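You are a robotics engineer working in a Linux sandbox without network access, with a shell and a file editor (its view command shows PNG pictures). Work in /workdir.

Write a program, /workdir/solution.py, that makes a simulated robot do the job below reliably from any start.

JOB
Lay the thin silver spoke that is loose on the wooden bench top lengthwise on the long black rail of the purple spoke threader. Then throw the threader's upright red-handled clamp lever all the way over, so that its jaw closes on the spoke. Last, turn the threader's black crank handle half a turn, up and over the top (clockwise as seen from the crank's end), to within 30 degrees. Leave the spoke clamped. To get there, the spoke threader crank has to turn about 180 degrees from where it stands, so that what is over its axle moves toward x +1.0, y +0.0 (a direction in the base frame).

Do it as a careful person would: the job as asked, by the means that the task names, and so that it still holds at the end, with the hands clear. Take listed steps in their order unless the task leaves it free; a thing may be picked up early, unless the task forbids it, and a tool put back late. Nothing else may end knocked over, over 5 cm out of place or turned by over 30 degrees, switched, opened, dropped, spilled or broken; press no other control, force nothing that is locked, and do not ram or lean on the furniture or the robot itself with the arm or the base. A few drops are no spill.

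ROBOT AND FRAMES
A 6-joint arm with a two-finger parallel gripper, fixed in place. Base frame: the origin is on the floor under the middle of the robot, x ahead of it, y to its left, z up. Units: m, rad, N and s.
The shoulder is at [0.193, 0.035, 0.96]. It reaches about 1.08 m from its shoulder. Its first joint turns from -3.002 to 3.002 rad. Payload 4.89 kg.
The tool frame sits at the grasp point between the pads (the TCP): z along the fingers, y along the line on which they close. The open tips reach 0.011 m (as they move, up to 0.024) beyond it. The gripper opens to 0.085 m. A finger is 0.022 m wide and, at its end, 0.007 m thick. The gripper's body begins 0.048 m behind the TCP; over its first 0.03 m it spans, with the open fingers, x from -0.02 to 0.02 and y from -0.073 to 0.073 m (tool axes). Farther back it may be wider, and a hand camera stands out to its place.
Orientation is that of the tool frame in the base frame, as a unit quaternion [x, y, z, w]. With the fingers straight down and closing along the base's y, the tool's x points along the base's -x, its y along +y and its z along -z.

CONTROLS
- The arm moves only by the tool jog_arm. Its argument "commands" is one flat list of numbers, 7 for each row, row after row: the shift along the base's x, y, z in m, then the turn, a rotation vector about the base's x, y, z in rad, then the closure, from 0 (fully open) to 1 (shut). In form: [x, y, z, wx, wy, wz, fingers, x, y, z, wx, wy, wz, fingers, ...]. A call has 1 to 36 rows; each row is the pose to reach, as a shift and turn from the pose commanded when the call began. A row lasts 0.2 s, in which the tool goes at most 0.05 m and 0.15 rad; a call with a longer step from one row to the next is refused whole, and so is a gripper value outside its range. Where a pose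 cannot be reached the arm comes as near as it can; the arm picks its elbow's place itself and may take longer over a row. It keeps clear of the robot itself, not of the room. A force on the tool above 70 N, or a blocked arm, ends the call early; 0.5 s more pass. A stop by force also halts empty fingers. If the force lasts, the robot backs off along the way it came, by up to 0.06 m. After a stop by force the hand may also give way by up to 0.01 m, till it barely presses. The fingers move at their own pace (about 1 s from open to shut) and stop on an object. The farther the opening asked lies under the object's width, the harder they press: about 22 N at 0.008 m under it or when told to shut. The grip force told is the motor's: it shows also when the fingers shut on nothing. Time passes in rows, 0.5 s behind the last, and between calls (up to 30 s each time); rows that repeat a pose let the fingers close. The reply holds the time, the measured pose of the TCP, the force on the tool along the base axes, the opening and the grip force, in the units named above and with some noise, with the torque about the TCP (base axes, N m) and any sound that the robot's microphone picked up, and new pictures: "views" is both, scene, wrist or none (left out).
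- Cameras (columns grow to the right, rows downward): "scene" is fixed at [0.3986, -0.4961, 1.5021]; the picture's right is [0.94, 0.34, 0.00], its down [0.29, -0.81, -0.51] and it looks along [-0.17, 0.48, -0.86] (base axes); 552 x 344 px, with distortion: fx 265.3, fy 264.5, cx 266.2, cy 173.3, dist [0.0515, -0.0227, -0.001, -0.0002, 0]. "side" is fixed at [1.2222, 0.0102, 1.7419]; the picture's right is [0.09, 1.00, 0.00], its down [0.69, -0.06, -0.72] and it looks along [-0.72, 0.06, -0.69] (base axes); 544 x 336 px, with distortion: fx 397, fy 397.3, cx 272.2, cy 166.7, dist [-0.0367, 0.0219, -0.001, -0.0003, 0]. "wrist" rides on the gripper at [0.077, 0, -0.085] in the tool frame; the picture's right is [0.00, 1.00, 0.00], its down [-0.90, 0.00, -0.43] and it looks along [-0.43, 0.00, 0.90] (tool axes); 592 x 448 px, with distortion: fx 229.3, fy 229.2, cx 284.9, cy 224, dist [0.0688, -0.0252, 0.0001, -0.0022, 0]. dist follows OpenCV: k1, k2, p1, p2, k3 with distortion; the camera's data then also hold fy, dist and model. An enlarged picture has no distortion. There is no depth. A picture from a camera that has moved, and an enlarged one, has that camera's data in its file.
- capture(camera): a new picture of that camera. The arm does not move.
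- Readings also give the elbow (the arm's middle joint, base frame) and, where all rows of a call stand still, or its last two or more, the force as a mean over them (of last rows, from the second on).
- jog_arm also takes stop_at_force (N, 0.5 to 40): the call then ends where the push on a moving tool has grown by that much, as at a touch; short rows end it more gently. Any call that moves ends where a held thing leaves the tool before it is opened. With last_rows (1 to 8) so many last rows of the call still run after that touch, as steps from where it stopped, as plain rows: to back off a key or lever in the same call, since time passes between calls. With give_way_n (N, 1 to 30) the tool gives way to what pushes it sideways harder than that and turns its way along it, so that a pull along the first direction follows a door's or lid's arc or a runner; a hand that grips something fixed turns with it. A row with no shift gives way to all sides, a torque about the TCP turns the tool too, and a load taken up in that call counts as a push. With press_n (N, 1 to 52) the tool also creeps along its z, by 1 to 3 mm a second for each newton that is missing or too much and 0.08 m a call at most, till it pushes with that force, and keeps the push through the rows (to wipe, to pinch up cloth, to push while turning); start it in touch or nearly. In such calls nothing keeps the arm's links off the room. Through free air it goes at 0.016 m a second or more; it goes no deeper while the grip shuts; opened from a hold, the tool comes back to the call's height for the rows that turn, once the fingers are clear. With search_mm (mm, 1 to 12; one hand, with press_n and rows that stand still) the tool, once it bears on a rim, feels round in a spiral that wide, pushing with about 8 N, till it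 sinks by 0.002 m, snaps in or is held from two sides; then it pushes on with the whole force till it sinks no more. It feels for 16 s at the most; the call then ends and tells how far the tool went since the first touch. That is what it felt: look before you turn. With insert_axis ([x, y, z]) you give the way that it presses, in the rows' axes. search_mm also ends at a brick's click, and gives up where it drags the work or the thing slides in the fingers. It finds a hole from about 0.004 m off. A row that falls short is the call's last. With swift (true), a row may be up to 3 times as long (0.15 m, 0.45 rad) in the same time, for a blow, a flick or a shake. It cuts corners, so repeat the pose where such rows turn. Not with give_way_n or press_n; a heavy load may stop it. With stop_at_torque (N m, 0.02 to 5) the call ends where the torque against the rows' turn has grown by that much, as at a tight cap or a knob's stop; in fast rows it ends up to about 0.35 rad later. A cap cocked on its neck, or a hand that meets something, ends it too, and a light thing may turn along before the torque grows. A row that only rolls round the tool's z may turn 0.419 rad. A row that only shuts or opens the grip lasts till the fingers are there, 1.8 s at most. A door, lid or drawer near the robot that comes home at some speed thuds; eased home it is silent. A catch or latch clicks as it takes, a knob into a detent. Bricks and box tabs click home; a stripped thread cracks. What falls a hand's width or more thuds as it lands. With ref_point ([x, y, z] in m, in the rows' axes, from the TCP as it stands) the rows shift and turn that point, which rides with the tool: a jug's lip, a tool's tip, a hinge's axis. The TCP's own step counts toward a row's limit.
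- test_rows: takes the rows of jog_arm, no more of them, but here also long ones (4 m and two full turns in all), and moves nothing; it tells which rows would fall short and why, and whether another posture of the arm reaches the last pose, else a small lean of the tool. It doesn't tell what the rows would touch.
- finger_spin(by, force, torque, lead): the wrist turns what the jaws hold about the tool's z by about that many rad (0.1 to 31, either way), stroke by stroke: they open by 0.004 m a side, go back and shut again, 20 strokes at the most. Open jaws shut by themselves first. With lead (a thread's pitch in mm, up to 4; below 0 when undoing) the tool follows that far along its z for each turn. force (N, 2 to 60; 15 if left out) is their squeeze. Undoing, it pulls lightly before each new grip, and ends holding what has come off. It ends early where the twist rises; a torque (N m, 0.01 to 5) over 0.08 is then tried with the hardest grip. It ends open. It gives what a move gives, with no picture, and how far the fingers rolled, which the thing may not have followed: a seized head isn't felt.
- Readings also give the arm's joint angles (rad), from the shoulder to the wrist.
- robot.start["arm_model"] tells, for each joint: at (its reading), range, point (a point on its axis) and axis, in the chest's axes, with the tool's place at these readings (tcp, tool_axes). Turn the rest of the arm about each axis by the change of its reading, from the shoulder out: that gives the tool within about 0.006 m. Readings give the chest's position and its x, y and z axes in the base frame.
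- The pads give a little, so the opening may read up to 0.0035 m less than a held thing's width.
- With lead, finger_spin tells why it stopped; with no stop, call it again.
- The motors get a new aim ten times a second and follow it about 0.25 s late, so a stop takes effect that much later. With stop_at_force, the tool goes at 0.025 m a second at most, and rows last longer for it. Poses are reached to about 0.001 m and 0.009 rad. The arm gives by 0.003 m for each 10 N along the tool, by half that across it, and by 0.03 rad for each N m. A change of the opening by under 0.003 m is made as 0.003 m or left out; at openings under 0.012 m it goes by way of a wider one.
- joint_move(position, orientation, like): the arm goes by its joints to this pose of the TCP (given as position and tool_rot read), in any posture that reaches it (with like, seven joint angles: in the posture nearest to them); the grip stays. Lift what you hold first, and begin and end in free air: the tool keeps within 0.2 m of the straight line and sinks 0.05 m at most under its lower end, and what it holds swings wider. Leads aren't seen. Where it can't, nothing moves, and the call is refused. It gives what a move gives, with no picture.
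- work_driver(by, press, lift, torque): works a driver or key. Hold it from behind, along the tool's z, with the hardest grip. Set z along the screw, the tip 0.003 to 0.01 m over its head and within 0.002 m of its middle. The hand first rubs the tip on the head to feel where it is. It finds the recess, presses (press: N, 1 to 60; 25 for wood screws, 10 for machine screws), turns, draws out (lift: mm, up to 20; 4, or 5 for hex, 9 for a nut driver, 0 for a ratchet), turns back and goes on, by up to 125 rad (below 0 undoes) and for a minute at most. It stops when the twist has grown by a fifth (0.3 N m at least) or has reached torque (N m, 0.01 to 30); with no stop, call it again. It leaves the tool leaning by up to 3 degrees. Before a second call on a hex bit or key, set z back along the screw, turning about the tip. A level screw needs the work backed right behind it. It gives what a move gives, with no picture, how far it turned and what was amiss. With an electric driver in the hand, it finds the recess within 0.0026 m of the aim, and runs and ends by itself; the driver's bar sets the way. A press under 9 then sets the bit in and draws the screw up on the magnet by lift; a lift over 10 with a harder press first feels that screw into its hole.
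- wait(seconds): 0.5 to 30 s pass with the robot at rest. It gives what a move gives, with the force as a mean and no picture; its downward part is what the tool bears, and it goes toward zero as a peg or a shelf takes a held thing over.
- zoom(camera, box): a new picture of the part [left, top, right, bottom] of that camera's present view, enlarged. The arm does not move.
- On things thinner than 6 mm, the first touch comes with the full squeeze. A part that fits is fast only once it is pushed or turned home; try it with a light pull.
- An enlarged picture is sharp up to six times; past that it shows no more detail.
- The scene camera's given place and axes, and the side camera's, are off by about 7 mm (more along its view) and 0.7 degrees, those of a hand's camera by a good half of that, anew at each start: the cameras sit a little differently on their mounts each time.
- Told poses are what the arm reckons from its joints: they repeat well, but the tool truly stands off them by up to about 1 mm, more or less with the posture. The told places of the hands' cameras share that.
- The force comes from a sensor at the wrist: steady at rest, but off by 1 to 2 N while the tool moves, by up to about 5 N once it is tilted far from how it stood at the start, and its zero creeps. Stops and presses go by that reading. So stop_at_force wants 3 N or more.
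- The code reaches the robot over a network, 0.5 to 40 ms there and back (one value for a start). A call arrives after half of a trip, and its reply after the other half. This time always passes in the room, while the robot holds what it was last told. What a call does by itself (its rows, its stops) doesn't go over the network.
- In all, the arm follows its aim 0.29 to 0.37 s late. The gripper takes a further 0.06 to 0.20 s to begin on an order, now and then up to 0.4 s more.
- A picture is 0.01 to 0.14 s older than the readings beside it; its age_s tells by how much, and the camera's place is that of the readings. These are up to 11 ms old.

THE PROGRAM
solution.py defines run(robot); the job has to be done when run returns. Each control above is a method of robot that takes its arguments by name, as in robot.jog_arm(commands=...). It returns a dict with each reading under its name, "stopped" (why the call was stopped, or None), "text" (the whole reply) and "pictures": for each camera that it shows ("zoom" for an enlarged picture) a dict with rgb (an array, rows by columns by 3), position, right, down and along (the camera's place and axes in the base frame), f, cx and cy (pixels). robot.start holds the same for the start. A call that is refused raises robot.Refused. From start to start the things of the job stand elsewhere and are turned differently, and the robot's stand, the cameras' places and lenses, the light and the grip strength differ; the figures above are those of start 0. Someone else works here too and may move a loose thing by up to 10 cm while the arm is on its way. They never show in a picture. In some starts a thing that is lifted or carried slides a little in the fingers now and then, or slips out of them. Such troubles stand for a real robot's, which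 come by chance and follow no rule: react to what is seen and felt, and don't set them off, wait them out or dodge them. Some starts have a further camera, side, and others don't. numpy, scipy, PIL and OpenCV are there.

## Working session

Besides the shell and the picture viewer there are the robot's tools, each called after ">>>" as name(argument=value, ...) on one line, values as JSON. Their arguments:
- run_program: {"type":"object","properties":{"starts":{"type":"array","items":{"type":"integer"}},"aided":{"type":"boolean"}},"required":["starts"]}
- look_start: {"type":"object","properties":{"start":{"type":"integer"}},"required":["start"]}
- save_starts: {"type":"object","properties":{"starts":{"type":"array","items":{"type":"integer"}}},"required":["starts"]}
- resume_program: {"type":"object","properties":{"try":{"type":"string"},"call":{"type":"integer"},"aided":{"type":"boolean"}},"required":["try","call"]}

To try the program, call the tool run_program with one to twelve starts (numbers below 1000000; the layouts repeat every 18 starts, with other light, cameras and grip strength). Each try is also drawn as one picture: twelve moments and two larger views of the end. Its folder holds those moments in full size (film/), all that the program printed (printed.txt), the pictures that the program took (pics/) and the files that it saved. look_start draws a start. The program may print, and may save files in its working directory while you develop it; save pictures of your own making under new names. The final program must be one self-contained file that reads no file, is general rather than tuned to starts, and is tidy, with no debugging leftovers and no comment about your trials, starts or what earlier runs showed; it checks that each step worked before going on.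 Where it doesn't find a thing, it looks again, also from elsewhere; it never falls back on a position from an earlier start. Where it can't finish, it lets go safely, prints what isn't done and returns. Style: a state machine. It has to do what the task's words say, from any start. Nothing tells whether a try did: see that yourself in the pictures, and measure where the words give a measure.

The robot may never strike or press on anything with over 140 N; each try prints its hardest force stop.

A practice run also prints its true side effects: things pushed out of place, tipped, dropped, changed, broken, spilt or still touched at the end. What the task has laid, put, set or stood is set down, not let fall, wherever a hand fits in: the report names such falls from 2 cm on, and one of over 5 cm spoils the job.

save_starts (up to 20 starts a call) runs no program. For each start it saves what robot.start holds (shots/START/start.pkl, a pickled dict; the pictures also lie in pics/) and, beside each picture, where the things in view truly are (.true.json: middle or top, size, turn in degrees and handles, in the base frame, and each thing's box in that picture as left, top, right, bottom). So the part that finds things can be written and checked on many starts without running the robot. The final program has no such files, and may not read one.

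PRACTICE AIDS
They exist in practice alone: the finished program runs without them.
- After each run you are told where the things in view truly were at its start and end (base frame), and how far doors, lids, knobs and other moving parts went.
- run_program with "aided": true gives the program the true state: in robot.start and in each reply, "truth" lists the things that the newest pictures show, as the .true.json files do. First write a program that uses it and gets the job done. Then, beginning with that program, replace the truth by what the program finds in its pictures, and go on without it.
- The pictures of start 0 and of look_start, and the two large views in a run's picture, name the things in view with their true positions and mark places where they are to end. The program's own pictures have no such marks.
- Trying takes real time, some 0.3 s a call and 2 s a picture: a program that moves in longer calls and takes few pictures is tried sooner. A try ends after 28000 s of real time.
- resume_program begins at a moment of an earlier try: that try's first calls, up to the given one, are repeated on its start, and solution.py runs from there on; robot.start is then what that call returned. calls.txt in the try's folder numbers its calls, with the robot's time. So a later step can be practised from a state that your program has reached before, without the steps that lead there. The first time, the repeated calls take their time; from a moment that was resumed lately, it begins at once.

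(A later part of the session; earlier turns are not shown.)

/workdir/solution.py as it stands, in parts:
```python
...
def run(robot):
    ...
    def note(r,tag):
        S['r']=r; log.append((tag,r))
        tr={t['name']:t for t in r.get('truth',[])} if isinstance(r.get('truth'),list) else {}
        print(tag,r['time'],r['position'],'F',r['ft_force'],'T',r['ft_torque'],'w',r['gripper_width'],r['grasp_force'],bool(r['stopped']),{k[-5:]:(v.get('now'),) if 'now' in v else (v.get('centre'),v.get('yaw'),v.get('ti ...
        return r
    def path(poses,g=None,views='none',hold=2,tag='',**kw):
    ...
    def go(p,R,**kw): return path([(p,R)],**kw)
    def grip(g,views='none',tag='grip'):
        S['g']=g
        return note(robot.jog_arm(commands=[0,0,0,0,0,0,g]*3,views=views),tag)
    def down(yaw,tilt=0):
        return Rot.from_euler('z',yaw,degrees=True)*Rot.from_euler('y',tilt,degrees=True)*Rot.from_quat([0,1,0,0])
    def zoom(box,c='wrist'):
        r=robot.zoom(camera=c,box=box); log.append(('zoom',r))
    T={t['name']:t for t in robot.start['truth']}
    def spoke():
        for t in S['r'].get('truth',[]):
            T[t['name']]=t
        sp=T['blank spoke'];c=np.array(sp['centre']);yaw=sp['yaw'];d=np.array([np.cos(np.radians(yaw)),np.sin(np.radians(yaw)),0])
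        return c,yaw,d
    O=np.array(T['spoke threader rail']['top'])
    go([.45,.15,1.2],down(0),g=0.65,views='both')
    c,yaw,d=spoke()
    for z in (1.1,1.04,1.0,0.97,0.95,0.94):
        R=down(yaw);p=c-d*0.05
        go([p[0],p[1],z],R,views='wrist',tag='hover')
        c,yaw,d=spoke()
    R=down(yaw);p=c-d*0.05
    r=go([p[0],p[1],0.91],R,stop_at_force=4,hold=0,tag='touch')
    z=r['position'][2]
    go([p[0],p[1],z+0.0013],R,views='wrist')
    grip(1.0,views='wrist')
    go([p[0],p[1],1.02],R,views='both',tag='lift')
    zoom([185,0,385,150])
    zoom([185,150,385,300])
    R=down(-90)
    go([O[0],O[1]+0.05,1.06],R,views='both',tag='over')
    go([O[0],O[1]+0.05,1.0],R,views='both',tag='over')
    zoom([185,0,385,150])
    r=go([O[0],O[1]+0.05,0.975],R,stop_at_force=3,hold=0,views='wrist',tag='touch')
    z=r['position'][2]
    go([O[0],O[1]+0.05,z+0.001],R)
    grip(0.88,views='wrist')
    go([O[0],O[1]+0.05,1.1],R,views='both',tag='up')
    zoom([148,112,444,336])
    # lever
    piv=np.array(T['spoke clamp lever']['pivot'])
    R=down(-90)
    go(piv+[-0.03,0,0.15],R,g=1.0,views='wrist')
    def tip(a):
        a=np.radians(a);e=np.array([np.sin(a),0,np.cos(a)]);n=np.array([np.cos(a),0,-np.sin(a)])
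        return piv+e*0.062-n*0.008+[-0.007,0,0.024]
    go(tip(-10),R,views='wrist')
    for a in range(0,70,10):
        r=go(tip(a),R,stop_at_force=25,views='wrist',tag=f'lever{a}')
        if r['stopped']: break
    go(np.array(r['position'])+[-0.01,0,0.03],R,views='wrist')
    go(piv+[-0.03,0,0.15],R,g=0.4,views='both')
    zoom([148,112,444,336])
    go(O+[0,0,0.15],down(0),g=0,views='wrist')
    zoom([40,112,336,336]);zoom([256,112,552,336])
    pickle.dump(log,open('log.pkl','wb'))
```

View /workdir/v/a.png

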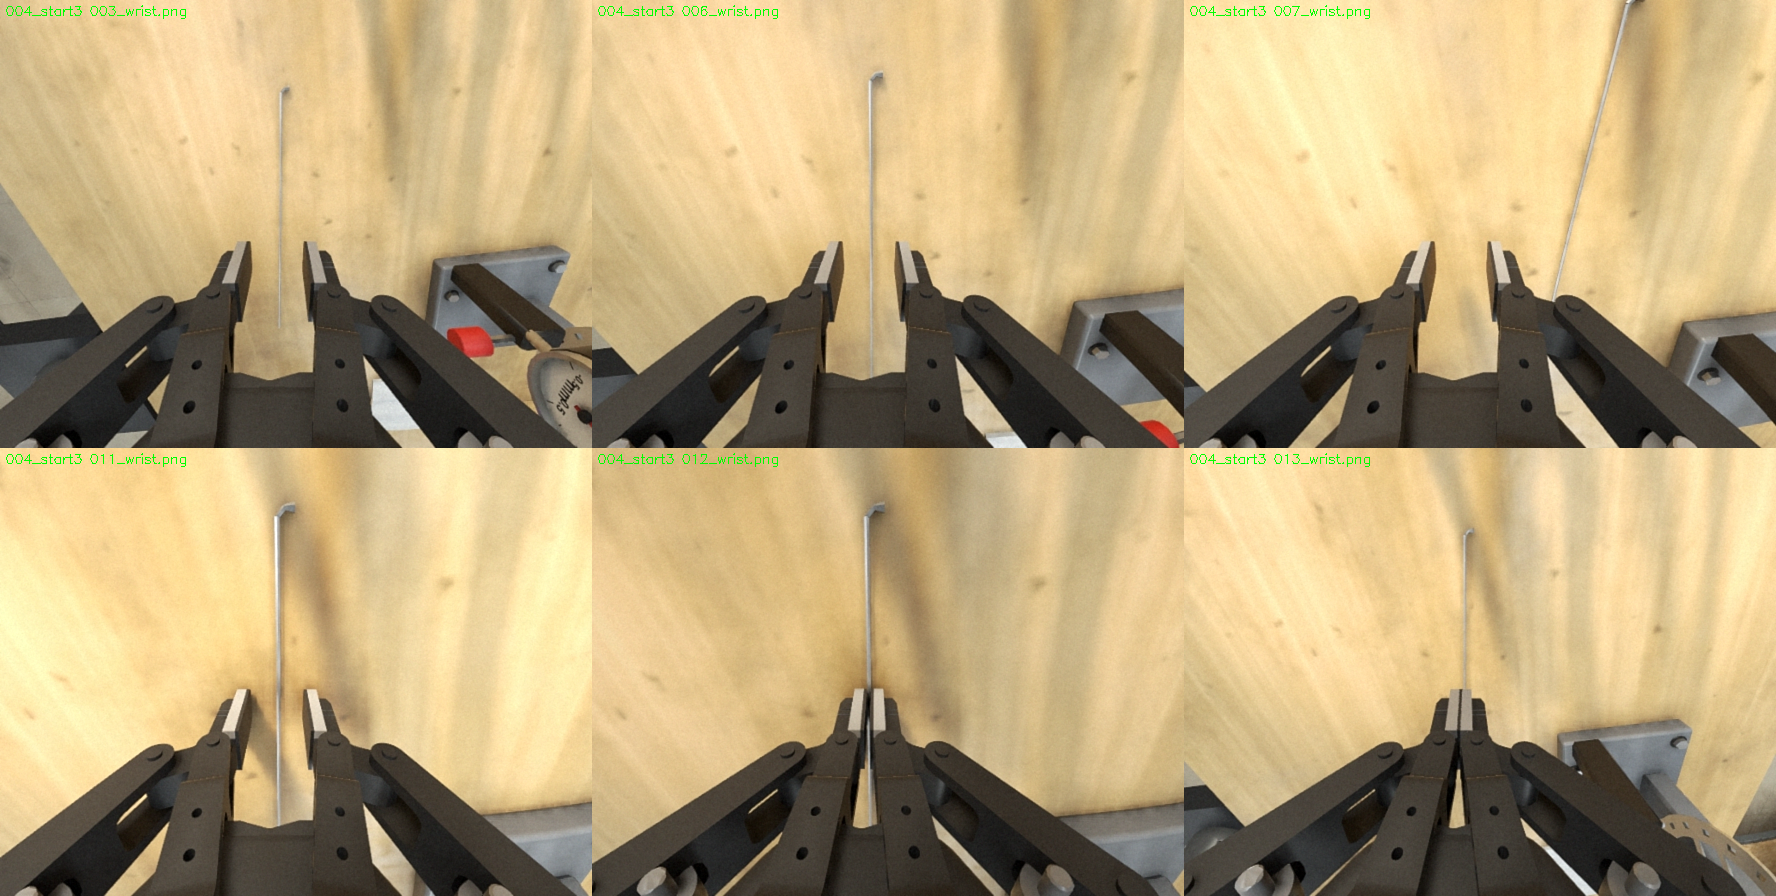

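```bash
cd /workdir; cp solution.py exp2.py; python3 - <<'E'
s=open('solution.py').read()
a=s.index("    go([.45,.15,1.2],down(0),g=0.65");b=s.index("    pickle.dump")
new='''    go([.45,.15,1.2],down(0),g=0.65,views='both')
    c,yaw,d=spoke()
    if abs(yaw)>120: yaw0=180
    else: yaw0=0
    for off in (0.0,0.05,0.02,0.09,0.0,0.05):
        for z in (1.0,0.95,0.94):
            R=down(yaw-yaw0);p=c-d*off
            go([p[0],p[1],z],R,g=0.65,views='wrist',tag='hover')
            c,yaw,d=spoke()
        R=down(yaw-yaw0);p=c-d*off
        r=go([p[0],p[1],0.91],R,stop_at_force=4,hold=0,tag='touch')
        z=r['position'][2]
        p=np.array(r['position'])
        go([p[0],p[1],z+0.0011],R)
        grip(1.0,views='wrist',tag=f'grip {off}')
        for z in (0.93,0.95,1.0,1.05,1.0):
            r=go([p[0],p[1],z],R,views='wrist',tag='lift')
            if r['gripper_width']<0.001: break
        if r['gripper_width']>0.001:
            go([p[0],p[1],0.935],R)
            r=go([p[0],p[1],0.91],R,stop_at_force=3,hold=0,tag='down')
        grip(0.8,views='wrist')
        c,yaw,d=spoke()
'''
s=s[:a]+new+s[b:]
s=s.replace("in('spoke','lever','crank','p jaw')","in('spoke',)")
open('solution.py','w').write(s)
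E
```

```text
(no output)
```

>>> run_program(starts=[9,5], aided=true)

```text
start 9: the program ran to its end; ended at 130 s after 85 calls; force stops 0; side effects: spoke clamp was not taken as far as it goes; picture: runs/005_start9/film.png
truly, at the start (base frame, m): blank spoke middle [0.493, 0.302, 0.902], turned 29.0 degrees; spoke threader rail top [0.55, -0.15, 0.96], turned -90.0 degrees; spoke clamp lever middle [0.59, -0.23, 1.002], turned to 0.0 degrees (shut 0.0, open 60.0); spoke threader crank middle [0.509, -0.403, 0.985], turned to 90.0 degrees (shut 0.0, open 360.0)
truly, at the end (base frame, m): blank spoke middle [0.493, 0.301, 0.902], turned 29.0 degrees; spoke threader rail top [0.55, -0.15, 0.96], turned -90.0 degrees; spoke clamp lever middle [0.59, -0.23, 1.002], turned to 0.0 degrees (shut 0.0, open 60.0); spoke threader crank middle [0.509, -0.403, 0.985], turned to 90.0 degrees (shut 0.0, open 360.0); rotor feeler middle [0.714, 0.225, 0.995], slid to 0.0 (shut 0.0, open 0.02); spoke tension meter middle [0.4, 0.65, 0.91], turned -90.0 degrees; rotor on the gauge middle [0.797, 0.167, 1.05], turned to 0.0 degrees (shut 0.0, open 360.0); rag middle [0.73, -0.047, 0.903], its own corners [[0.799, -0.116, 0.906], [0.801, 0.021, 0.905], [0.662, 0.024, 0.903], [0.66, -0.115, 0.904]], 100% lying open
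truly, parts that move: spoke clamp lever turns from 0 (shut) to 60 (open) degrees: 0 at the start, 0 to 0 on the way, 0 at the end; spoke threader crank turns from 0 (shut) to 360 (open) degrees: 90 at the start, 90 to 90 on the way, 90 at the end; rotor feeler slides from 0 (shut) to 20 (open) mm: 0 at the start, 0 to 0 on the way, 0 at the end; rotor on the gauge turns from 0 (shut) to 360 (open) degrees: 0 at the start, 0 to 0 on the way, 0 at the end
37, 0.3015, 1.0001] F [-0.7, 1.4, -0.1] T [-0.2, -0.11, 0.02] w 0.0032 21.5 False {'spoke': ([0.493, 0.301, 0.977], 29.0, 0)}
 106.4 [0.4926, 0.3014, 0.9351] F [-0.2, 0.4, 1.3] T [-0.06, -0.03, 0.01] w 0.0032 21.0 False {'spoke': ([0.493, 0.301, 0.912], 29.0, 0)}
down 107.8 [0.493, 0.3013, 0.9239] F [0.0, 1.2, 0.8] T [-0.16, -0.03, 0.01] w 0.0032 21.7 True {'spoke': ([0.493, 0.301, 0.902], 29.0, 0)}
grip 109.7 [0.493, 0.3013, 0.924] F [0.1, 1.2, 0.8] T [-0.17, 0.0, 0.0] w 0.0168 0.1 False {'spoke': ([0.493, 0.301, 0.902], 29.0, 0)}
hover 111.4 [0.4492, 0.2764, 1.0] F [0.0, 1.0, -0.8] T [-0.14, 0.0, -0.01] w 0.03 0.0 False {'spoke': ([0.493, 0.301, 0.902], 29.0, 0)}
hover 112.8 [0.449, 0.2773, 0.9509] F [-0.2, 1.1, -0.3] T [-0.17, -0.02, 0.01] w 0.03 0.1 False {'spoke': ([0.493, 0.301, 0.902], 29.0, 0)}
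hover 114.1 [0.4494, 0.2761, 0.9394] F [-0.2, 0.1, 0.0] T [-0.02, -0.02, 0.01] w 0.03 0.1 False {'spoke': ([0.493, 0.301, 0.902], 29.0, 0)}
touch 115.8 [0.4494, 0.2771, 0.9234] F [0.3, 0.9, 0.8] T [-0.11, -0.04, -0.01] w 0.03 0.1 True {'spoke': ([0.493, 0.301, 0.902], 29.0, 0)}
 117.0 [0.4494, 0.2771, 0.9245] F [-0.2, 0.6, 0.2] T [-0.09, -0.02, -0.01] w 0.03 0.0 False {'spoke': ([0.493, 0.301, 0.902], 29.0, 0)}
grip 0.05 118.9 [0.4494, 0.2771, 0.9245] F [-0.1, 0.6, 0.1] T [-0.09, -0.01, -0.02] w 0.0032 21.1 False {'spoke': ([0.493, 0.301, 0.902], 29.0, 0)}
lift 120.2 [0.4493, 0.2771, 0.9304] F [-0.7, 0.9, -0.1] T [-0.15, -0.09, 0.0] w 0.0032 21.1 False {'spoke': ([0.493, 0.301, 0.907], 29.0, 1)}
lift 121.5 [0.4494, 0.277, 0.9498] F [-0.3, 1.3, 0.0] T [-0.18, -0.04, -0.01] w 0.0032 21.4 False {'spoke': ([0.493, 0.301, 0.927], 29.0, 0)}
lift 123.0 [0.4491, 0.277, 1.0001] F [0.4, 0.6, -0.5] T [-0.08, 0.06, -0.01] w 0.0032 21.3 False {'spoke': ([0.492, 0.301, 0.977], 29.0, 1)}
lift 124.5 [0.45, 0.2769, 1.0498] F [-0.4, 0.9, -0.2] T [-0.13, -0.06, -0.02] w 0.0032 21.4 False {'spoke': ([0.493, 0.301, 1.027], 29.0, 0)}
lift 125.9 [0.4491, 0.277, 0.9999] F [-0.4, 0.9, 0.8] T [-0.13, -0.04, 0.0] w 0.0032 21.5 False {'spoke': ([0.492, 0.301, 0.977], 29.0, 0)}
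 127.4 [0.4492, 0.2771, 0.9349] F [-0.2, 1.4, 0.9] T [-0.21, -0.02, 0.01] w 0.0032 21.4 False {'spoke': ([0.493, 0.301, 0.912], 29.0, 0)}
down 128.9 [0.4497, 0.2773, 0.9242] F [0.1, 0.5, -0.3] T [-0.09, 0.01, 0.01] w 0.0032 21.0 True {'spoke': ([0.493, 0.301, 0.902], 29.0, 0)}
grip 130.3 [0.4497, 0.2773, 0.9243] F [0.1, 0.5, 0.0] T [-0.08, 0.0, 0.01] w 0.0168 0.1 False {'spoke': ([0.493, 0.301, 0.902], 29.0, 0)}

start 5: the program ran to its end; ended at 105 s after 68 calls; force stops 0; side effects: blank spoke was dropped, not set down; spoke clamp was not taken as far as it goes; picture: runs/005_start5/film.png
truly, at the start (base frame, m): blank spoke middle [0.5, 0.532, 0.902], turned -38.0 degrees; spoke threader rail top [0.6, -0.05, 0.96], turned -90.0 degrees; spoke clamp lever middle [0.64, -0.13, 1.002], turned to 0.0 degrees (shut 0.0, open 60.0); spoke threader crank middle [0.559, -0.303, 0.985], turned to 90.0 degrees (shut 0.0, open 360.0); spoke clamp jaw middle [0.572, -0.13, 0.965], slid to 0.0 (shut 0.0, open 0.034)
truly, at the end (base frame, m): blank spoke middle [0.477, 0.467, 0.902], turned -39.0 degrees; spoke threader rail top [0.6, -0.05, 0.96], turned -90.0 degrees; spoke clamp lever middle [0.64, -0.13, 1.002], turned to 0.0 degrees (shut 0.0, open 60.0); spoke threader crank middle [0.559, -0.303, 0.985], turned to 90.0 degrees (shut 0.0, open 360.0); spoke tension meter middle [0.45, 0.75, 0.91], turned -90.0 degrees; rotor feeler middle [0.764, 0.325, 0.995], slid to 0.0 (shut 0.0, open 0.02)
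truly, parts that move: spoke clamp lever turns from 0 (shut) to 60 (open) degrees: 0 at the start, 0 to 0 on the way, 0 at the end; spoke threader crank turns from 0 (shut) to 360 (open) degrees: 90 at the start, 90 to 90 on the way, 90 at the end; spoke clamp jaw slides from 0 (shut) to 34 (open) mm: 0 at the start, 0 to 0 on the way, 0 at the end; rotor feeler slides from 0 (shut) to 20 (open) mm: 0 at the start, 0 to 0 on the way, 0 at the end; rotor on the gauge turns from 0 (shut) to 360 (open) degrees: 0 at the start, 0 to 0 on the way, 0 at the end; wheel bench upper left drawer slides from 0 (shut) to 380 (open) mm: 0 at the start, 0 to 0 on the way, 0 at the end; wheel bench upper right drawer slides from 0 (shut) to 380 (open) mm: 0 at the start, 0 to 0 on the way, 0 at the end
.4789, 0.4673, 0.9304] F [0.1, -0.2, -0.1] T [0.03, 0.03, 0.02] w 0.0033 34.7 False {'spoke': ([0.479, 0.467, 0.908], -39.0, 1)}
lift 80.8 [0.4798, 0.4661, 0.9494] F [0.1, -0.4, -0.1] T [0.07, 0.01, 0.02] w 0.0033 33.6 False {'spoke': ([0.48, 0.466, 0.927], -39.0, 0)}
lift 82.3 [0.4788, 0.4674, 1.0003] F [0.3, 0.0, 0.0] T [0.01, 0.03, 0.01] w 0.0033 34.1 False {'spoke': ([0.479, 0.467, 0.978], -39.0, 0)}
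lift 83.8 [0.4786, 0.4674, 1.0499] F [-0.3, -0.1, -0.7] T [0.03, -0.04, 0.01] w 0.0033 33.8 False {'spoke': ([0.479, 0.467, 1.027], -39.0, 0)}
lift 85.3 [0.4797, 0.4666, 1.0004] F [-0.4, -0.1, 0.0] T [0.03, -0.06, 0.03] w 0.0033 34.6 False {'spoke': ([0.479, 0.467, 0.978], -39.0, 0)}
 86.9 [0.4788, 0.4672, 0.9347] F [-0.2, 0.1, 0.1] T [0.0, -0.02, 0.03] w 0.0033 34.1 False {'spoke': ([0.479, 0.467, 0.912], -39.0, 0)}
down 88.3 [0.4786, 0.4669, 0.9242] F [0.3, 0.0, 0.4] T [0.05, 0.04, 0.04] w 0.0033 33.9 True {'spoke': ([0.479, 0.467, 0.902], -39.0, 0)}
grip 89.8 [0.4786, 0.4669, 0.9242] F [0.1, 0.1, 0.0] T [0.0, 0.02, 0.03] w 0.0168 0.0 False {'spoke': ([0.479, 0.467, 0.902], -39.0, 0)}
hover 91.5 [0.4406, 0.4986, 1.0005] F [0.0, -0.4, -0.5] T [0.07, 0.0, 0.01] w 0.03 0.1 False {'spoke': ([0.479, 0.467, 0.902], -39.0, 0)}
hover 93.1 [0.44, 0.4991, 0.9497] F [0.0, -0.1, 0.4] T [0.03, 0.01, 0.03] w 0.03 0.1 False {'spoke': ([0.479, 0.467, 0.902], -39.0, 0)}
hover 94.4 [0.4408, 0.4979, 0.94] F [-0.4, -0.5, 0.1] T [0.08, -0.07, 0.02] w 0.03 0.0 False {'spoke': ([0.479, 0.467, 0.902], -39.0, 0)}
touch 96.0 [0.4399, 0.4983, 0.9233] F [-0.4, -0.5, 0.9] T [0.04, -0.02, 0.02] w 0.03 0.1 True {'spoke': ([0.479, 0.467, 0.902], -39.0, 0)}
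 97.4 [0.4396, 0.4981, 0.9246] F [0.0, -0.6, 0.0] T [0.09, -0.01, 0.02] w 0.03 0.1 False {'spoke': ([0.479, 0.467, 0.902], -39.0, 0)}
grip 0.05 99.3 [0.4395, 0.4982, 0.9246] F [0.0, 0.1, 0.0] T [-0.01, -0.01, 0.03] w 0.0033 33.8 False {'spoke': ([0.478, 0.467, 0.902], -39.0, 0)}
lift 100.6 [0.4399, 0.4986, 0.9297] F [-0.2, -0.3, 0.0] T [0.05, -0.02, 0.0] w 0.0033 34.7 False {'spoke': ([0.478, 0.467, 0.907], -39.0, 1)}
lift 101.9 [0.44, 0.4984, 0.9501] F [-0.2, -0.2, -0.2] T [0.04, -0.03, 0.01] w 0.0033 33.9 False {'spoke': ([0.478, 0.467, 0.927], -39.0, 1)}
lift 103.3 [0.4402, 0.4986, 1.0004] F [-0.2, -0.4, 0.2] T [0.07, -0.02, 0.02] w 0.0 31.2 True {'spoke': ([0.477, 0.467, 0.902], -39.0, 0)}
grip 105.0 [0.4402, 0.4986, 1.0004] F [-0.3, -0.6, 0.2] T [0.09, -0.04, 0.02] w 0.0168 0.2 False {'spoke': ([0.477, 0.467, 0.902], -39.0, 0)}
```

```bash
cd /workdir; for s in 9 5; do echo == $s; grep -E "^(grip [0-9.]+ [0-9]|lift)" runs/005_start$s/printed.txt | sed -E "s/F \[[^]]*\] T \[[^]]*\]//; s/'spoke'://" | awk '/^grip/{printf "\n%s %s: ",$1,$2} /^lift/{printf "%s %s tilt%s | ",$5,$7,$NF}'; done; grep hover runs/005_start5/printed.txt | head -4| cut -c1-170
```

```text
== 9

grip 0.0: 0.9299] 0.0032 tilt0)} | 0.9499] 0.0032 tilt1)} | 1.0006] 0.0032 tilt0)} | 1.0496] 0.0032 tilt0)} | 1.0] 0.0032 tilt0)} | 
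grip 0.05: 0.9302] 0.0032 tilt1)} | 0.9502] 0.0032 tilt0)} | 0.9997] 0.0032 tilt1)} | 1.0502] 0.0032 tilt1)} | 0.9998] 0.0032 tilt1)} | 
grip 0.02: 0.9296] 0.0032 tilt1)} | 0.9498] 0.0032 tilt0)} | 1.0004] 0.0032 tilt0)} | 1.05] 0.0032 tilt0)} | 1.0001] 0.0032 tilt1)} | 
grip 0.09: 0.9304] 0.0032 tilt1)} | 0.9496] 0.0032 tilt0)} | 1.0003] 0.0032 tilt0)} | 1.0498] 0.0032 tilt0)} | 0.9997] 0.0032 tilt0)} | 
grip 0.0: 0.9295] 0.0032 tilt0)} | 0.9505] 0.0032 tilt0)} | 1.0004] 0.0032 tilt0)} | 1.0493] 0.0032 tilt0)} | 1.0001] 0.0032 tilt0)} | 
grip 0.05: 0.9304] 0.0032 tilt1)} | 0.9498] 0.0032 tilt0)} | 1.0001] 0.0032 tilt1)} | 1.0498] 0.0032 tilt0)} | 0.9999] 0.0032 tilt0)} | == 5

grip 0.0: 0.9299] 0.0033 tilt1)} | 0.9502] 0.0033 tilt1)} | 1.0002] 0.0 tilt0)} | 
grip 0.05: 0.9296] 0.0033 tilt1)} | 0.9501] 0.0 tilt0)} | 
grip 0.02: 0.9304] 0.0033 tilt1)} | 0.9497] 0.0033 tilt0)} | 1.0006] 0.0033 tilt0)} | 1.0496] 0.0033 tilt1)} | 1.0002] 0.0033 tilt1)} | 
grip 0.09: 0.9296] 0.0033 tilt0)} | 0.95] 0.0033 tilt0)} | 1.0007] 0.0 tilt0)} | 
grip 0.0: 0.9304] 0.0033 tilt1)} | 0.9494] 0.0033 tilt0)} | 1.0003] 0.0033 tilt0)} | 1.0499] 0.0033 tilt0)} | 1.0004] 0.0033 tilt0)} | 
grip 0.05: 0.9297] 0.0033 tilt1)} | 0.9501] 0.0033 tilt1)} | 1.0004] 0.0 tilt0)} | hover 5.5 [0.5007, 0.5323, 0.9996] F [-0.4, -0.5, 0.1] T [0.08, -0.06, 0.01] w 0.0297 0.0 False {'spoke': ([0.5, 0.532, 0.902], -38.0, 0)}
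hover 7.0 [0.4996, 0.5316, 0.9501] F [-0.2, -0.1, 0.0] T [0.02, -0.02, 0.01] w 0.0297 0.1 False {'spoke': ([0.482, 0.466, 0.902], -39.0, 0)}
hover 8.5 [0.4824, 0.4663, 0.9403] F [-0.4, 0.0, 0.0] T [0.0, -0.04, 0.02] w 0.0297 0.1 False {'spoke': ([0.482, 0.466, 0.902], -39.0, 0)}
hover 20.6 [0.4416, 0.4968, 1.0001] F [-0.2, 0.0, 0.2] T [0.01, -0.03, 0.01] w 0.03 0.1 False {'spoke': ([0.481, 0.465, 0.902], -39.0, 0)}
```

```bash
cd /workdir; python3 - <<'E'
s=open('exp2.py').read()
a=s.index("    go([.45,.15,1.2],down(0),g=0.65");b=s.index("    # lever")
new='''    go([.45,.15,1.2],down(0),g=0.65,views='both')
    c,yaw,d=spoke()
    def turn(p,yaw,**kw):
        y0=S.get('yaw',0);p0=np.array(S['r']['position']);n=int(abs(yaw-y0)/60)+1
        S['yaw']=yaw
        return path([(p0+(np.array(p)-p0)*i/n,down(y0+(yaw-y0)*i/n)) for i in range(1,n+1)],**kw)
    for k in range(8):
        for z in (1.04,0.95,0.94):
            p=c-d*0.04
            turn([p[0],p[1],z],yaw,g=0.65,views='wrist',tag='hover')
            c,yaw,d=spoke()
        R=down(yaw);p=c-d*0.04
        r=go([p[0],p[1],0.90],R,stop_at_force=4,hold=0,tag='touch')
        p=np.array(r['position'])
        go(p+[0,0,0.0011],R)
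        r=grip(1.0,views='wrist')
        ok=True
        for q,y in (([p[0],p[1],0.96],yaw),([O[0]-0.11,O[1]+0.4,0.96],-90),([O[0]-0.11,O[1]+0.04,0.96],-90),([O[0]-0.11,O[1]+0.04,1.01],-90),([O[0],O[1]+0.04,1.01],-90),([O[0],O[1]+0.04,0.992],-90)):
            r=turn(q,y,views='wrist',tag='carry')
            if r['gripper_width']<0.001: ok=False;break
        if ok: break
        print(r['text'].split('\\n')[-2:])
        go(np.array(r['position'])+[0,0,0.1],Rot.from_quat(r['tool_rot']),g=0.65,views='both',tag='lost')
        x=Rot.from_quat(r['tool_rot']).apply([1,0,0]);y=np.degrees(np.arctan2(-x[1],-x[0]));S['yaw']=y
        c,yaw,d=spoke()
    R=down(-90)
    zoom([185,0,385,150])
    r=go([O[0],O[1]+0.04,0.975],R,stop_at_force=3,hold=0,views='wrist',tag='touch')
    z=r['position'][2]
    go([O[0],O[1]+0.04,z+0.001],R)
    grip(0.88,views='wrist')
    go([O[0],O[1]+0.05,1.1],R,views='both',tag='up')
    zoom([148,112,444,336])
'''
s=s[:a]+new+s[b:]
s=s.replace("for a in range(0,70,10):","for a in (0,20,40,50,60,63):").replace("np.radians(yaw)),0])","np.radians(yaw)),0])\n        if yaw>140: yaw-=360")
open('solution.py','w').write(s)
E
```

```text
(no output)
```

>>> run_program(starts=[5,15], aided=true)

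```text
start 5: the program ran to its end; ended at 52 s after 33 calls; force stops 0; side effects: none; picture: runs/006_start5/film.png
truly, at the start (base frame, m): blank spoke middle [0.5, 0.532, 0.902], turned -38.0 degrees; spoke threader rail top [0.6, -0.05, 0.96], turned -90.0 degrees; spoke clamp lever middle [0.64, -0.13, 1.002], turned to 0.0 degrees (shut 0.0, open 60.0); spoke threader crank middle [0.559, -0.303, 0.985], turned to 90.0 degrees (shut 0.0, open 360.0); spoke clamp jaw middle [0.572, -0.13, 0.965], slid to 0.0 (shut 0.0, open 0.034)
truly, at the end (base frame, m): blank spoke middle [0.615, -0.05, 0.962], turned -90.0 degrees; spoke threader rail top [0.6, -0.05, 0.96], turned -90.0 degrees; spoke clamp lever middle [0.676, -0.13, 0.982], turned to 58.4 degrees (shut 0.0, open 60.0); spoke threader crank middle [0.559, -0.303, 0.985], turned to 90.0 degrees (shut 0.0, open 360.0); spoke clamp jaw middle [0.605, -0.13, 0.965], slid to 0.0331 (shut 0.0, open 0.034); thread rolling die middle [0.614, -0.204, 0.962], turned to 90.0 degrees (shut 0.0, open 360.0); rag middle [0.78, 0.053, 0.903], its own corners [[0.849, -0.016, 0.906], [0.851, 0.121, 0.905], [0.712, 0.124, 0.903], [0.71, -0.015, 0.904]], 100% lying open; spoke carton middle [0.95, -0.075, 1.05], turned -87.0 degrees; spoke carton middle [0.95, 0.0, 1.05], turned -90.0 degrees; spoke carton middle [0.95, -0.15, 1.05], turned -84.0 degrees; spoke carton middle [0.95, -0.225, 1.05], turned -81.0 degrees; rotor on the gauge middle [0.847, 0.267, 1.05], turned to 0.0 degrees (shut 0.0, open 360.0); wheel bench upper right drawer middle [0.591, 0.086, 0.714], slid to 0.0 (shut 0.0, open 0.38); rotor feeler middle [0.764, 0.325, 0.995], slid to 0.0 (shut 0.0, open 0.02)
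truly, parts that move: spoke clamp lever turns from 0 (shut) to 60 (open) degrees: 0 at the start, 0 to 58.9 on the way, 58.4 at the end; spoke threader crank turns from 0 (shut) to 360 (open) degrees: 90 at the start, 90 to 90 on the way, 90 at the end; spoke clamp jaw slides from 0 (shut) to 34 (open) mm: 0 at the start, 0 to 33.4 on the way, 33.1 at the end; rotor feeler slides from 0 (shut) to 20 (open) mm: 0 at the start, 0 to 0 on the way, 0 at the end; rotor on the gauge turns from 0 (shut) to 360 (open) degrees: 0 at the start, 0 to 0 on the way, 0 at the end; wheel bench upper left drawer slides from 0 (shut) to 380 (open) mm: 0 at the start, 0 to 0 on the way, 0 at the end; wheel bench upper right drawer slides from 0 (shut) to 380 (open) mm: 0 at the start, 0 to 0 on the way, 0 at the end; wheel bench lower right drawer slides from 0 (shut) to 380 (open) mm: 0 at the start, 0 to 0 on the way, 0 at the end
grip 30.0 [0.6002, -0.0103, 0.9855] F [-0.1, -0.1, 0.1] T [0.02, -0.01, 0.02] w 0.0099 0.0 False {'spoke': ([0.6, -0.05, 0.962], -90.0, 0), 'lever': (0.0,), 'crank': (90.0,), 'p jaw': (0.0,)}
up 31.9 [0.5996, 0.0009, 1.0999] F [-0.2, -0.2, 0.1] T [0.03, -0.02, 0.0] w 0.0099 0.0 False {'spoke': ([0.6, -0.05, 0.962], -90.0, 0), 'lever': (0.0,), 'crank': (90.0,), 'p jaw': (0.0,)}
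 33.9 [0.6101, -0.1305, 1.1099] F [0.1, 0.1, 0.0] T [-0.01, 0.02, 0.02] w 0.0 31.7 False {'spoke': ([0.6, -0.05, 0.962], -90.0, 0), 'lever': (0.0,), 'crank': (90.0,), 'p jaw': (0.0,)}
 35.4 [0.6144, -0.1297, 1.0439] F [0.1, 0.3, 0.1] T [-0.04, 0.02, 0.03] w 0.0 31.4 False {'spoke': ([0.6, -0.05, 0.962], -90.0, 0), 'lever': (0.0,), 'crank': (90.0,), 'p jaw': (0.0,)}
lever0 37.0 [0.6248, -0.1302, 1.0455] F [-1.7, -0.6, -0.8] T [0.0, -0.01, 0.0] w 0.0 31.4 False {'spoke': ([0.6, -0.05, 0.962], -90.0, 0), 'lever': (3.4,), 'crank': (90.0,), 'p jaw': (0.002,)}
lever20 39.0 [0.6473, -0.1298, 1.0457] F [-0.7, -0.3, -0.2] T [0.03, -0.05, 0.02] w 0.0 31.1 False {'spoke': ([0.6, -0.05, 0.962], -90.0, 0), 'lever': (20.6,), 'crank': (90.0,), 'p jaw': (0.0117,)}
lever40 41.0 [0.6665, -0.1297, 1.0363] F [-0.6, 0.3, 0.0] T [-0.06, -0.07, 0.01] w 0.0 30.7 False {'spoke': ([0.602, -0.05, 0.962], -89.0, 0), 'lever': (38.2,), 'crank': (90.0,), 'p jaw': (0.0217,)}
lever50 42.5 [0.6757, -0.1309, 1.03] F [-0.3, -0.1, 0.1] T [0.01, -0.04, 0.01] w 0.0 31.0 False {'spoke': ([0.615, -0.05, 0.962], -90.0, 0), 'lever': (58.3,), 'crank': (90.0,), 'p jaw': (0.033,)}
lever60 44.1 [0.6824, -0.1294, 1.0213] F [-0.3, 0.1, 0.3] T [0.0, -0.05, 0.02] w 0.0 31.9 False {'spoke': ([0.615, -0.05, 0.962], -90.0, 0), 'lever': (58.3,), 'crank': (90.0,), 'p jaw': (0.033,)}
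lever63 45.4 [0.6839, -0.1298, 1.0207] F [-3.2, 0.8, 2.5] T [0.0, -0.06, 0.01] w 0.0 31.2 False {'spoke': ([0.615, -0.05, 0.962], -90.0, 0), 'lever': (58.9,), 'crank': (90.0,), 'p jaw': (0.0334,)}
 46.8 [0.6748, -0.1306, 1.0504] F [-0.1, -0.2, -0.4] T [0.05, -0.02, 0.0] w 0.0 31.6 False {'spoke': ([0.615, -0.05, 0.962], -90.0, 0), 'lever': (58.4,), 'crank': (90.0,), 'p jaw': (0.0331,)}
 48.5 [0.6096, -0.1297, 1.1094] F [0.1, 0.1, 0.3] T [0.02, 0.01, 0.0] w 0.0513 0.0 False {'spoke': ([0.615, -0.05, 0.962], -90.0, 0), 'lever': (58.4,), 'crank': (90.0,), 'p jaw': (0.0331,)}
 52.3 [0.5999, -0.05, 1.1104] F [0.0, -0.4, 0.0] T [0.07, -0.02, 0.01] w 0.0852 0.0 False {'spoke': ([0.615, -0.05, 0.962], -90.0, 0), 'lever': (58.4,), 'crank': (90.0,), 'p jaw': (0.0331,)}

start 15: the program ran to its end; ended at 53 s after 33 calls; force stops 0; side effects: none; picture: runs/006_start15/film.png
truly, at the start (base frame, m): blank spoke middle [0.572, 0.423, 0.902], turned -84.0 degrees; spoke threader rail top [0.55, -0.05, 0.96], turned -90.0 degrees; spoke clamp lever middle [0.59, -0.13, 1.002], turned to 0.0 degrees (shut 0.0, open 60.0); spoke threader crank middle [0.509, -0.303, 0.985], turned to 90.0 degrees (shut 0.0, open 360.0)
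truly, at the end (base frame, m): blank spoke middle [0.565, -0.05, 0.962], turned -90.0 degrees; spoke threader rail top [0.55, -0.05, 0.96], turned -90.0 degrees; spoke clamp lever middle [0.626, -0.13, 0.982], turned to 58.4 degrees (shut 0.0, open 60.0); spoke threader crank middle [0.509, -0.303, 0.985], turned to 90.0 degrees (shut 0.0, open 360.0); spoke clamp jaw middle [0.555, -0.13, 0.965], slid to 0.0331 (shut 0.0, open 0.034); thread rolling die middle [0.564, -0.204, 0.962], turned to 90.0 degrees (shut 0.0, open 360.0); rag middle [0.73, 0.053, 0.903], its own corners [[0.799, -0.016, 0.906], [0.801, 0.121, 0.905], [0.662, 0.124, 0.903], [0.66, -0.015, 0.904]], 100% lying open; spoke carton middle [0.9, -0.075, 1.05], turned -87.0 degrees; spoke carton middle [0.9, 0.0, 1.05], turned -90.0 degrees; spoke carton middle [0.9, -0.15, 1.05], turned -84.0 degrees; spoke carton middle [0.9, -0.225, 1.05], turned -81.0 degrees; rotor on the gauge middle [0.797, 0.267, 1.05], turned to 0.0 degrees (shut 0.0, open 360.0); wheel bench upper right drawer middle [0.541, 0.086, 0.714], slid to 0.0 (shut 0.0, open 0.38); rotor feeler middle [0.714, 0.325, 0.995], slid to 0.0 (shut 0.0, open 0.02)
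truly, parts that move: spoke clamp lever turns from 0 (shut) to 60 (open) degrees: 0 at the start, 0 to 59.2 on the way, 58.4 at the end; spoke threader crank turns from 0 (shut) to 360 (open) degrees: 90 at the start, 90 to 90 on the way, 90 at the end; spoke clamp jaw slides from 0 (shut) to 34 (open) mm: 0 at the start, 0 to 33.6 on the way, 33.1 at the end; rotor feeler slides from 0 (shut) to 20 (open) mm: 0 at the start, 0 to 0 on the way, 0 at the end; rotor on the gauge turns from 0 (shut) to 360 (open) degrees: 0 at the start, 0 to 0 on the way, 0 at the end; thread rolling die turns from 0 (shut) to 360 (open) degrees: 90 at the start, 90 to 90 on the way, 90 at the end; wheel bench upper left drawer slides from 0 (shut) to 380 (open) mm: 0 at the start, 0 to 0 on the way, 0 at the end; wheel bench upper right drawer slides from 0 (shut) to 380 (open) mm: 0 at the start, 0 to 0 on the way, 0 at the end
)}
grip 31.0 [0.5499, -0.0104, 0.9854] F [0.5, 0.7, 0.3] T [-0.09, 0.09, 0.02] w 0.0099 0.1 False {'spoke': ([0.55, -0.05, 0.962], -90.0, 0), 'lever': (0.0,), 'crank': (90.0,), 'p jaw': (0.0,)}
up 32.9 [0.5494, 0.0002, 1.1001] F [0.7, -0.2, 0.4] T [0.03, 0.11, -0.02] w 0.0099 0.1 False {'spoke': ([0.55, -0.05, 0.962], -90.0, 0), 'lever': (0.0,), 'crank': (90.0,), 'p jaw': (0.0,)}
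 34.8 [0.5607, -0.1307, 1.1096] F [0.4, 0.4, 1.0] T [-0.07, 0.1, 0.0] w 0.0 28.6 False {'spoke': ([0.55, -0.05, 0.962], -90.0, 0), 'lever': (0.0,), 'crank': (90.0,), 'p jaw': (0.0,)}
 36.2 [0.5645, -0.1292, 1.0439] F [0.1, -0.2, 1.0] T [0.05, 0.04, 0.0] w 0.0 27.5 False {'spoke': ([0.55, -0.05, 0.962], -90.0, 0), 'lever': (0.0,), 'crank': (90.0,), 'p jaw': (0.0,)}
lever0 37.7 [0.5745, -0.1298, 1.0458] F [-0.9, -0.3, 0.2] T [0.06, 0.1, 0.0] w 0.0 28.6 False {'spoke': ([0.55, -0.05, 0.962], -90.0, 0), 'lever': (3.3,), 'crank': (90.0,), 'p jaw': (0.0019,)}
lever20 39.7 [0.5974, -0.1304, 1.0449] F [-0.2, 0.5, 0.9] T [-0.1, 0.02, -0.02] w 0.0 28.4 False {'spoke': ([0.55, -0.05, 0.962], -90.0, 0), 'lever': (21.1,), 'crank': (90.0,), 'p jaw': (0.0119,)}
lever40 41.6 [0.6164, -0.13, 1.0372] F [0.4, -0.1, 0.7] T [0.0, 0.07, 0.02] w 0.0 28.5 False {'spoke': ([0.552, -0.05, 0.962], -89.0, 0), 'lever': (37.8,), 'crank': (90.0,), 'p jaw': (0.0214,)}
lever50 43.1 [0.6252, -0.1302, 1.0299] F [-0.1, 0.4, 0.6] T [-0.06, 0.0, 0.0] w 0.0 28.4 False {'spoke': ([0.564, -0.05, 0.962], -90.0, 0), 'lever': (58.1,), 'crank': (90.0,), 'p jaw': (0.0329,)}
lever60 44.6 [0.6325, -0.1299, 1.0219] F [-0.4, -0.3, 0.6] T [0.05, -0.05, 0.0] w 0.0 28.1 False {'spoke': ([0.564, -0.05, 0.962], -90.0, 0), 'lever': (58.1,), 'crank': (90.0,), 'p jaw': (0.0329,)}
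lever63 45.9 [0.6339, -0.1297, 1.0206] F [-4.0, -0.3, 3.1] T [0.07, 0.11, 0.01] w 0.0 28.1 False {'spoke': ([0.565, -0.05, 0.962], -90.0, 0), 'lever': (59.2,), 'crank': (90.0,), 'p jaw': (0.0336,)}
 47.1 [0.6246, -0.1303, 1.049] F [0.2, 0.3, 0.4] T [-0.02, 0.05, -0.02] w 0.0 28.0 False {'spoke': ([0.565, -0.05, 0.962], -90.0, 0), 'lever': (58.4,), 'crank': (90.0,), 'p jaw': (0.0331,)}
 48.8 [0.56, -0.1299, 1.1101] F [0.0, 0.3, 0.1] T [-0.02, 0.01, -0.01] w 0.0512 0.1 False {'spoke': ([0.565, -0.05, 0.962], -90.0, 0), 'lever': (58.4,), 'crank': (90.0,), 'p jaw': (0.0331,)}
 52.5 [0.5501, -0.0497, 1.1099] F [0.0, -0.7, 0.6] T [0.08, 0.01, -0.01] w 0.0851 0.0 False {'spoke': ([0.565, -0.05, 0.962], -90.0, 0), 'lever': (58.4,), 'crank': (90.0,), 'p jaw': (0.0331,)}
```

```bash
cd /workdir; cp solution.py exp3.py; python3 - <<'E'
s=open('exp2.py').read()
a=s.index("    T={t['name']:t for t in robot.start['truth']}");b=s.index("    pickle.dump")
new='''    T={t['name']:t for t in robot.start['truth']}
    log.append(('start',robot.start))
    O=np.array(T['spoke threader rail']['top']);O[2]=0.9
    ty=T['spoke threader rail']['yaw']+90
    RT=Rot.from_euler('z',ty,degrees=True)
    def turn(p,yaw,tilt=0,**kw):
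        y0=S.get('yaw',0);t0=S.get('tilt',0);p0=np.array(S['r']['position']);n=int(abs(yaw-y0)/40)+1
        S['yaw']=yaw;S['tilt']=tilt
        return path([(p0+(np.array(p)-p0)*i/n,down(y0+(yaw-y0)*i/n,t0+(tilt-t0)*i/n)) for i in range(1,n+1)],**kw)
    turn(O+RT.apply([0.03,-0.06,0.30]),ty,views='wrist',tag='A')
    zoom([120,50,460,300])
    turn(O+RT.apply([0.0,-0.13,0.24]),ty-90,views='wrist',tag='B')
    zoom([120,50,460,300])
    turn(O+RT.apply([0.0,-0.1,0.26]),ty,tag='mid')
    turn(O+RT.apply([0.0,-0.1,0.24]),ty+90,views='wrist',tag='C')
    zoom([120,50,460,300])
    az0=np.degrees(np.arctan2(O[1],O[0]-0.06))
    for k in (0,32,64,96):
        az=az0+k
        turn([0.06+0.39*np.cos(np.radians(az)),0.39*np.sin(np.radians(az)),1.3],az,-15,views='wrist',tag=f'S{k}')
        for box in ([88,0,285,149],[285,0,482,149],[88,135,285,284],[285,135,482,284]): zoom(box)
'''
s=s[:a]+new+s[b:]
s=s.replace("print(tag,r['time']","print(tag,r['stopped']) if r['stopped'] else 0 and print(tag,r['time']")
open('solution.py','w').write(s)
E
```

```text
(no output)
```

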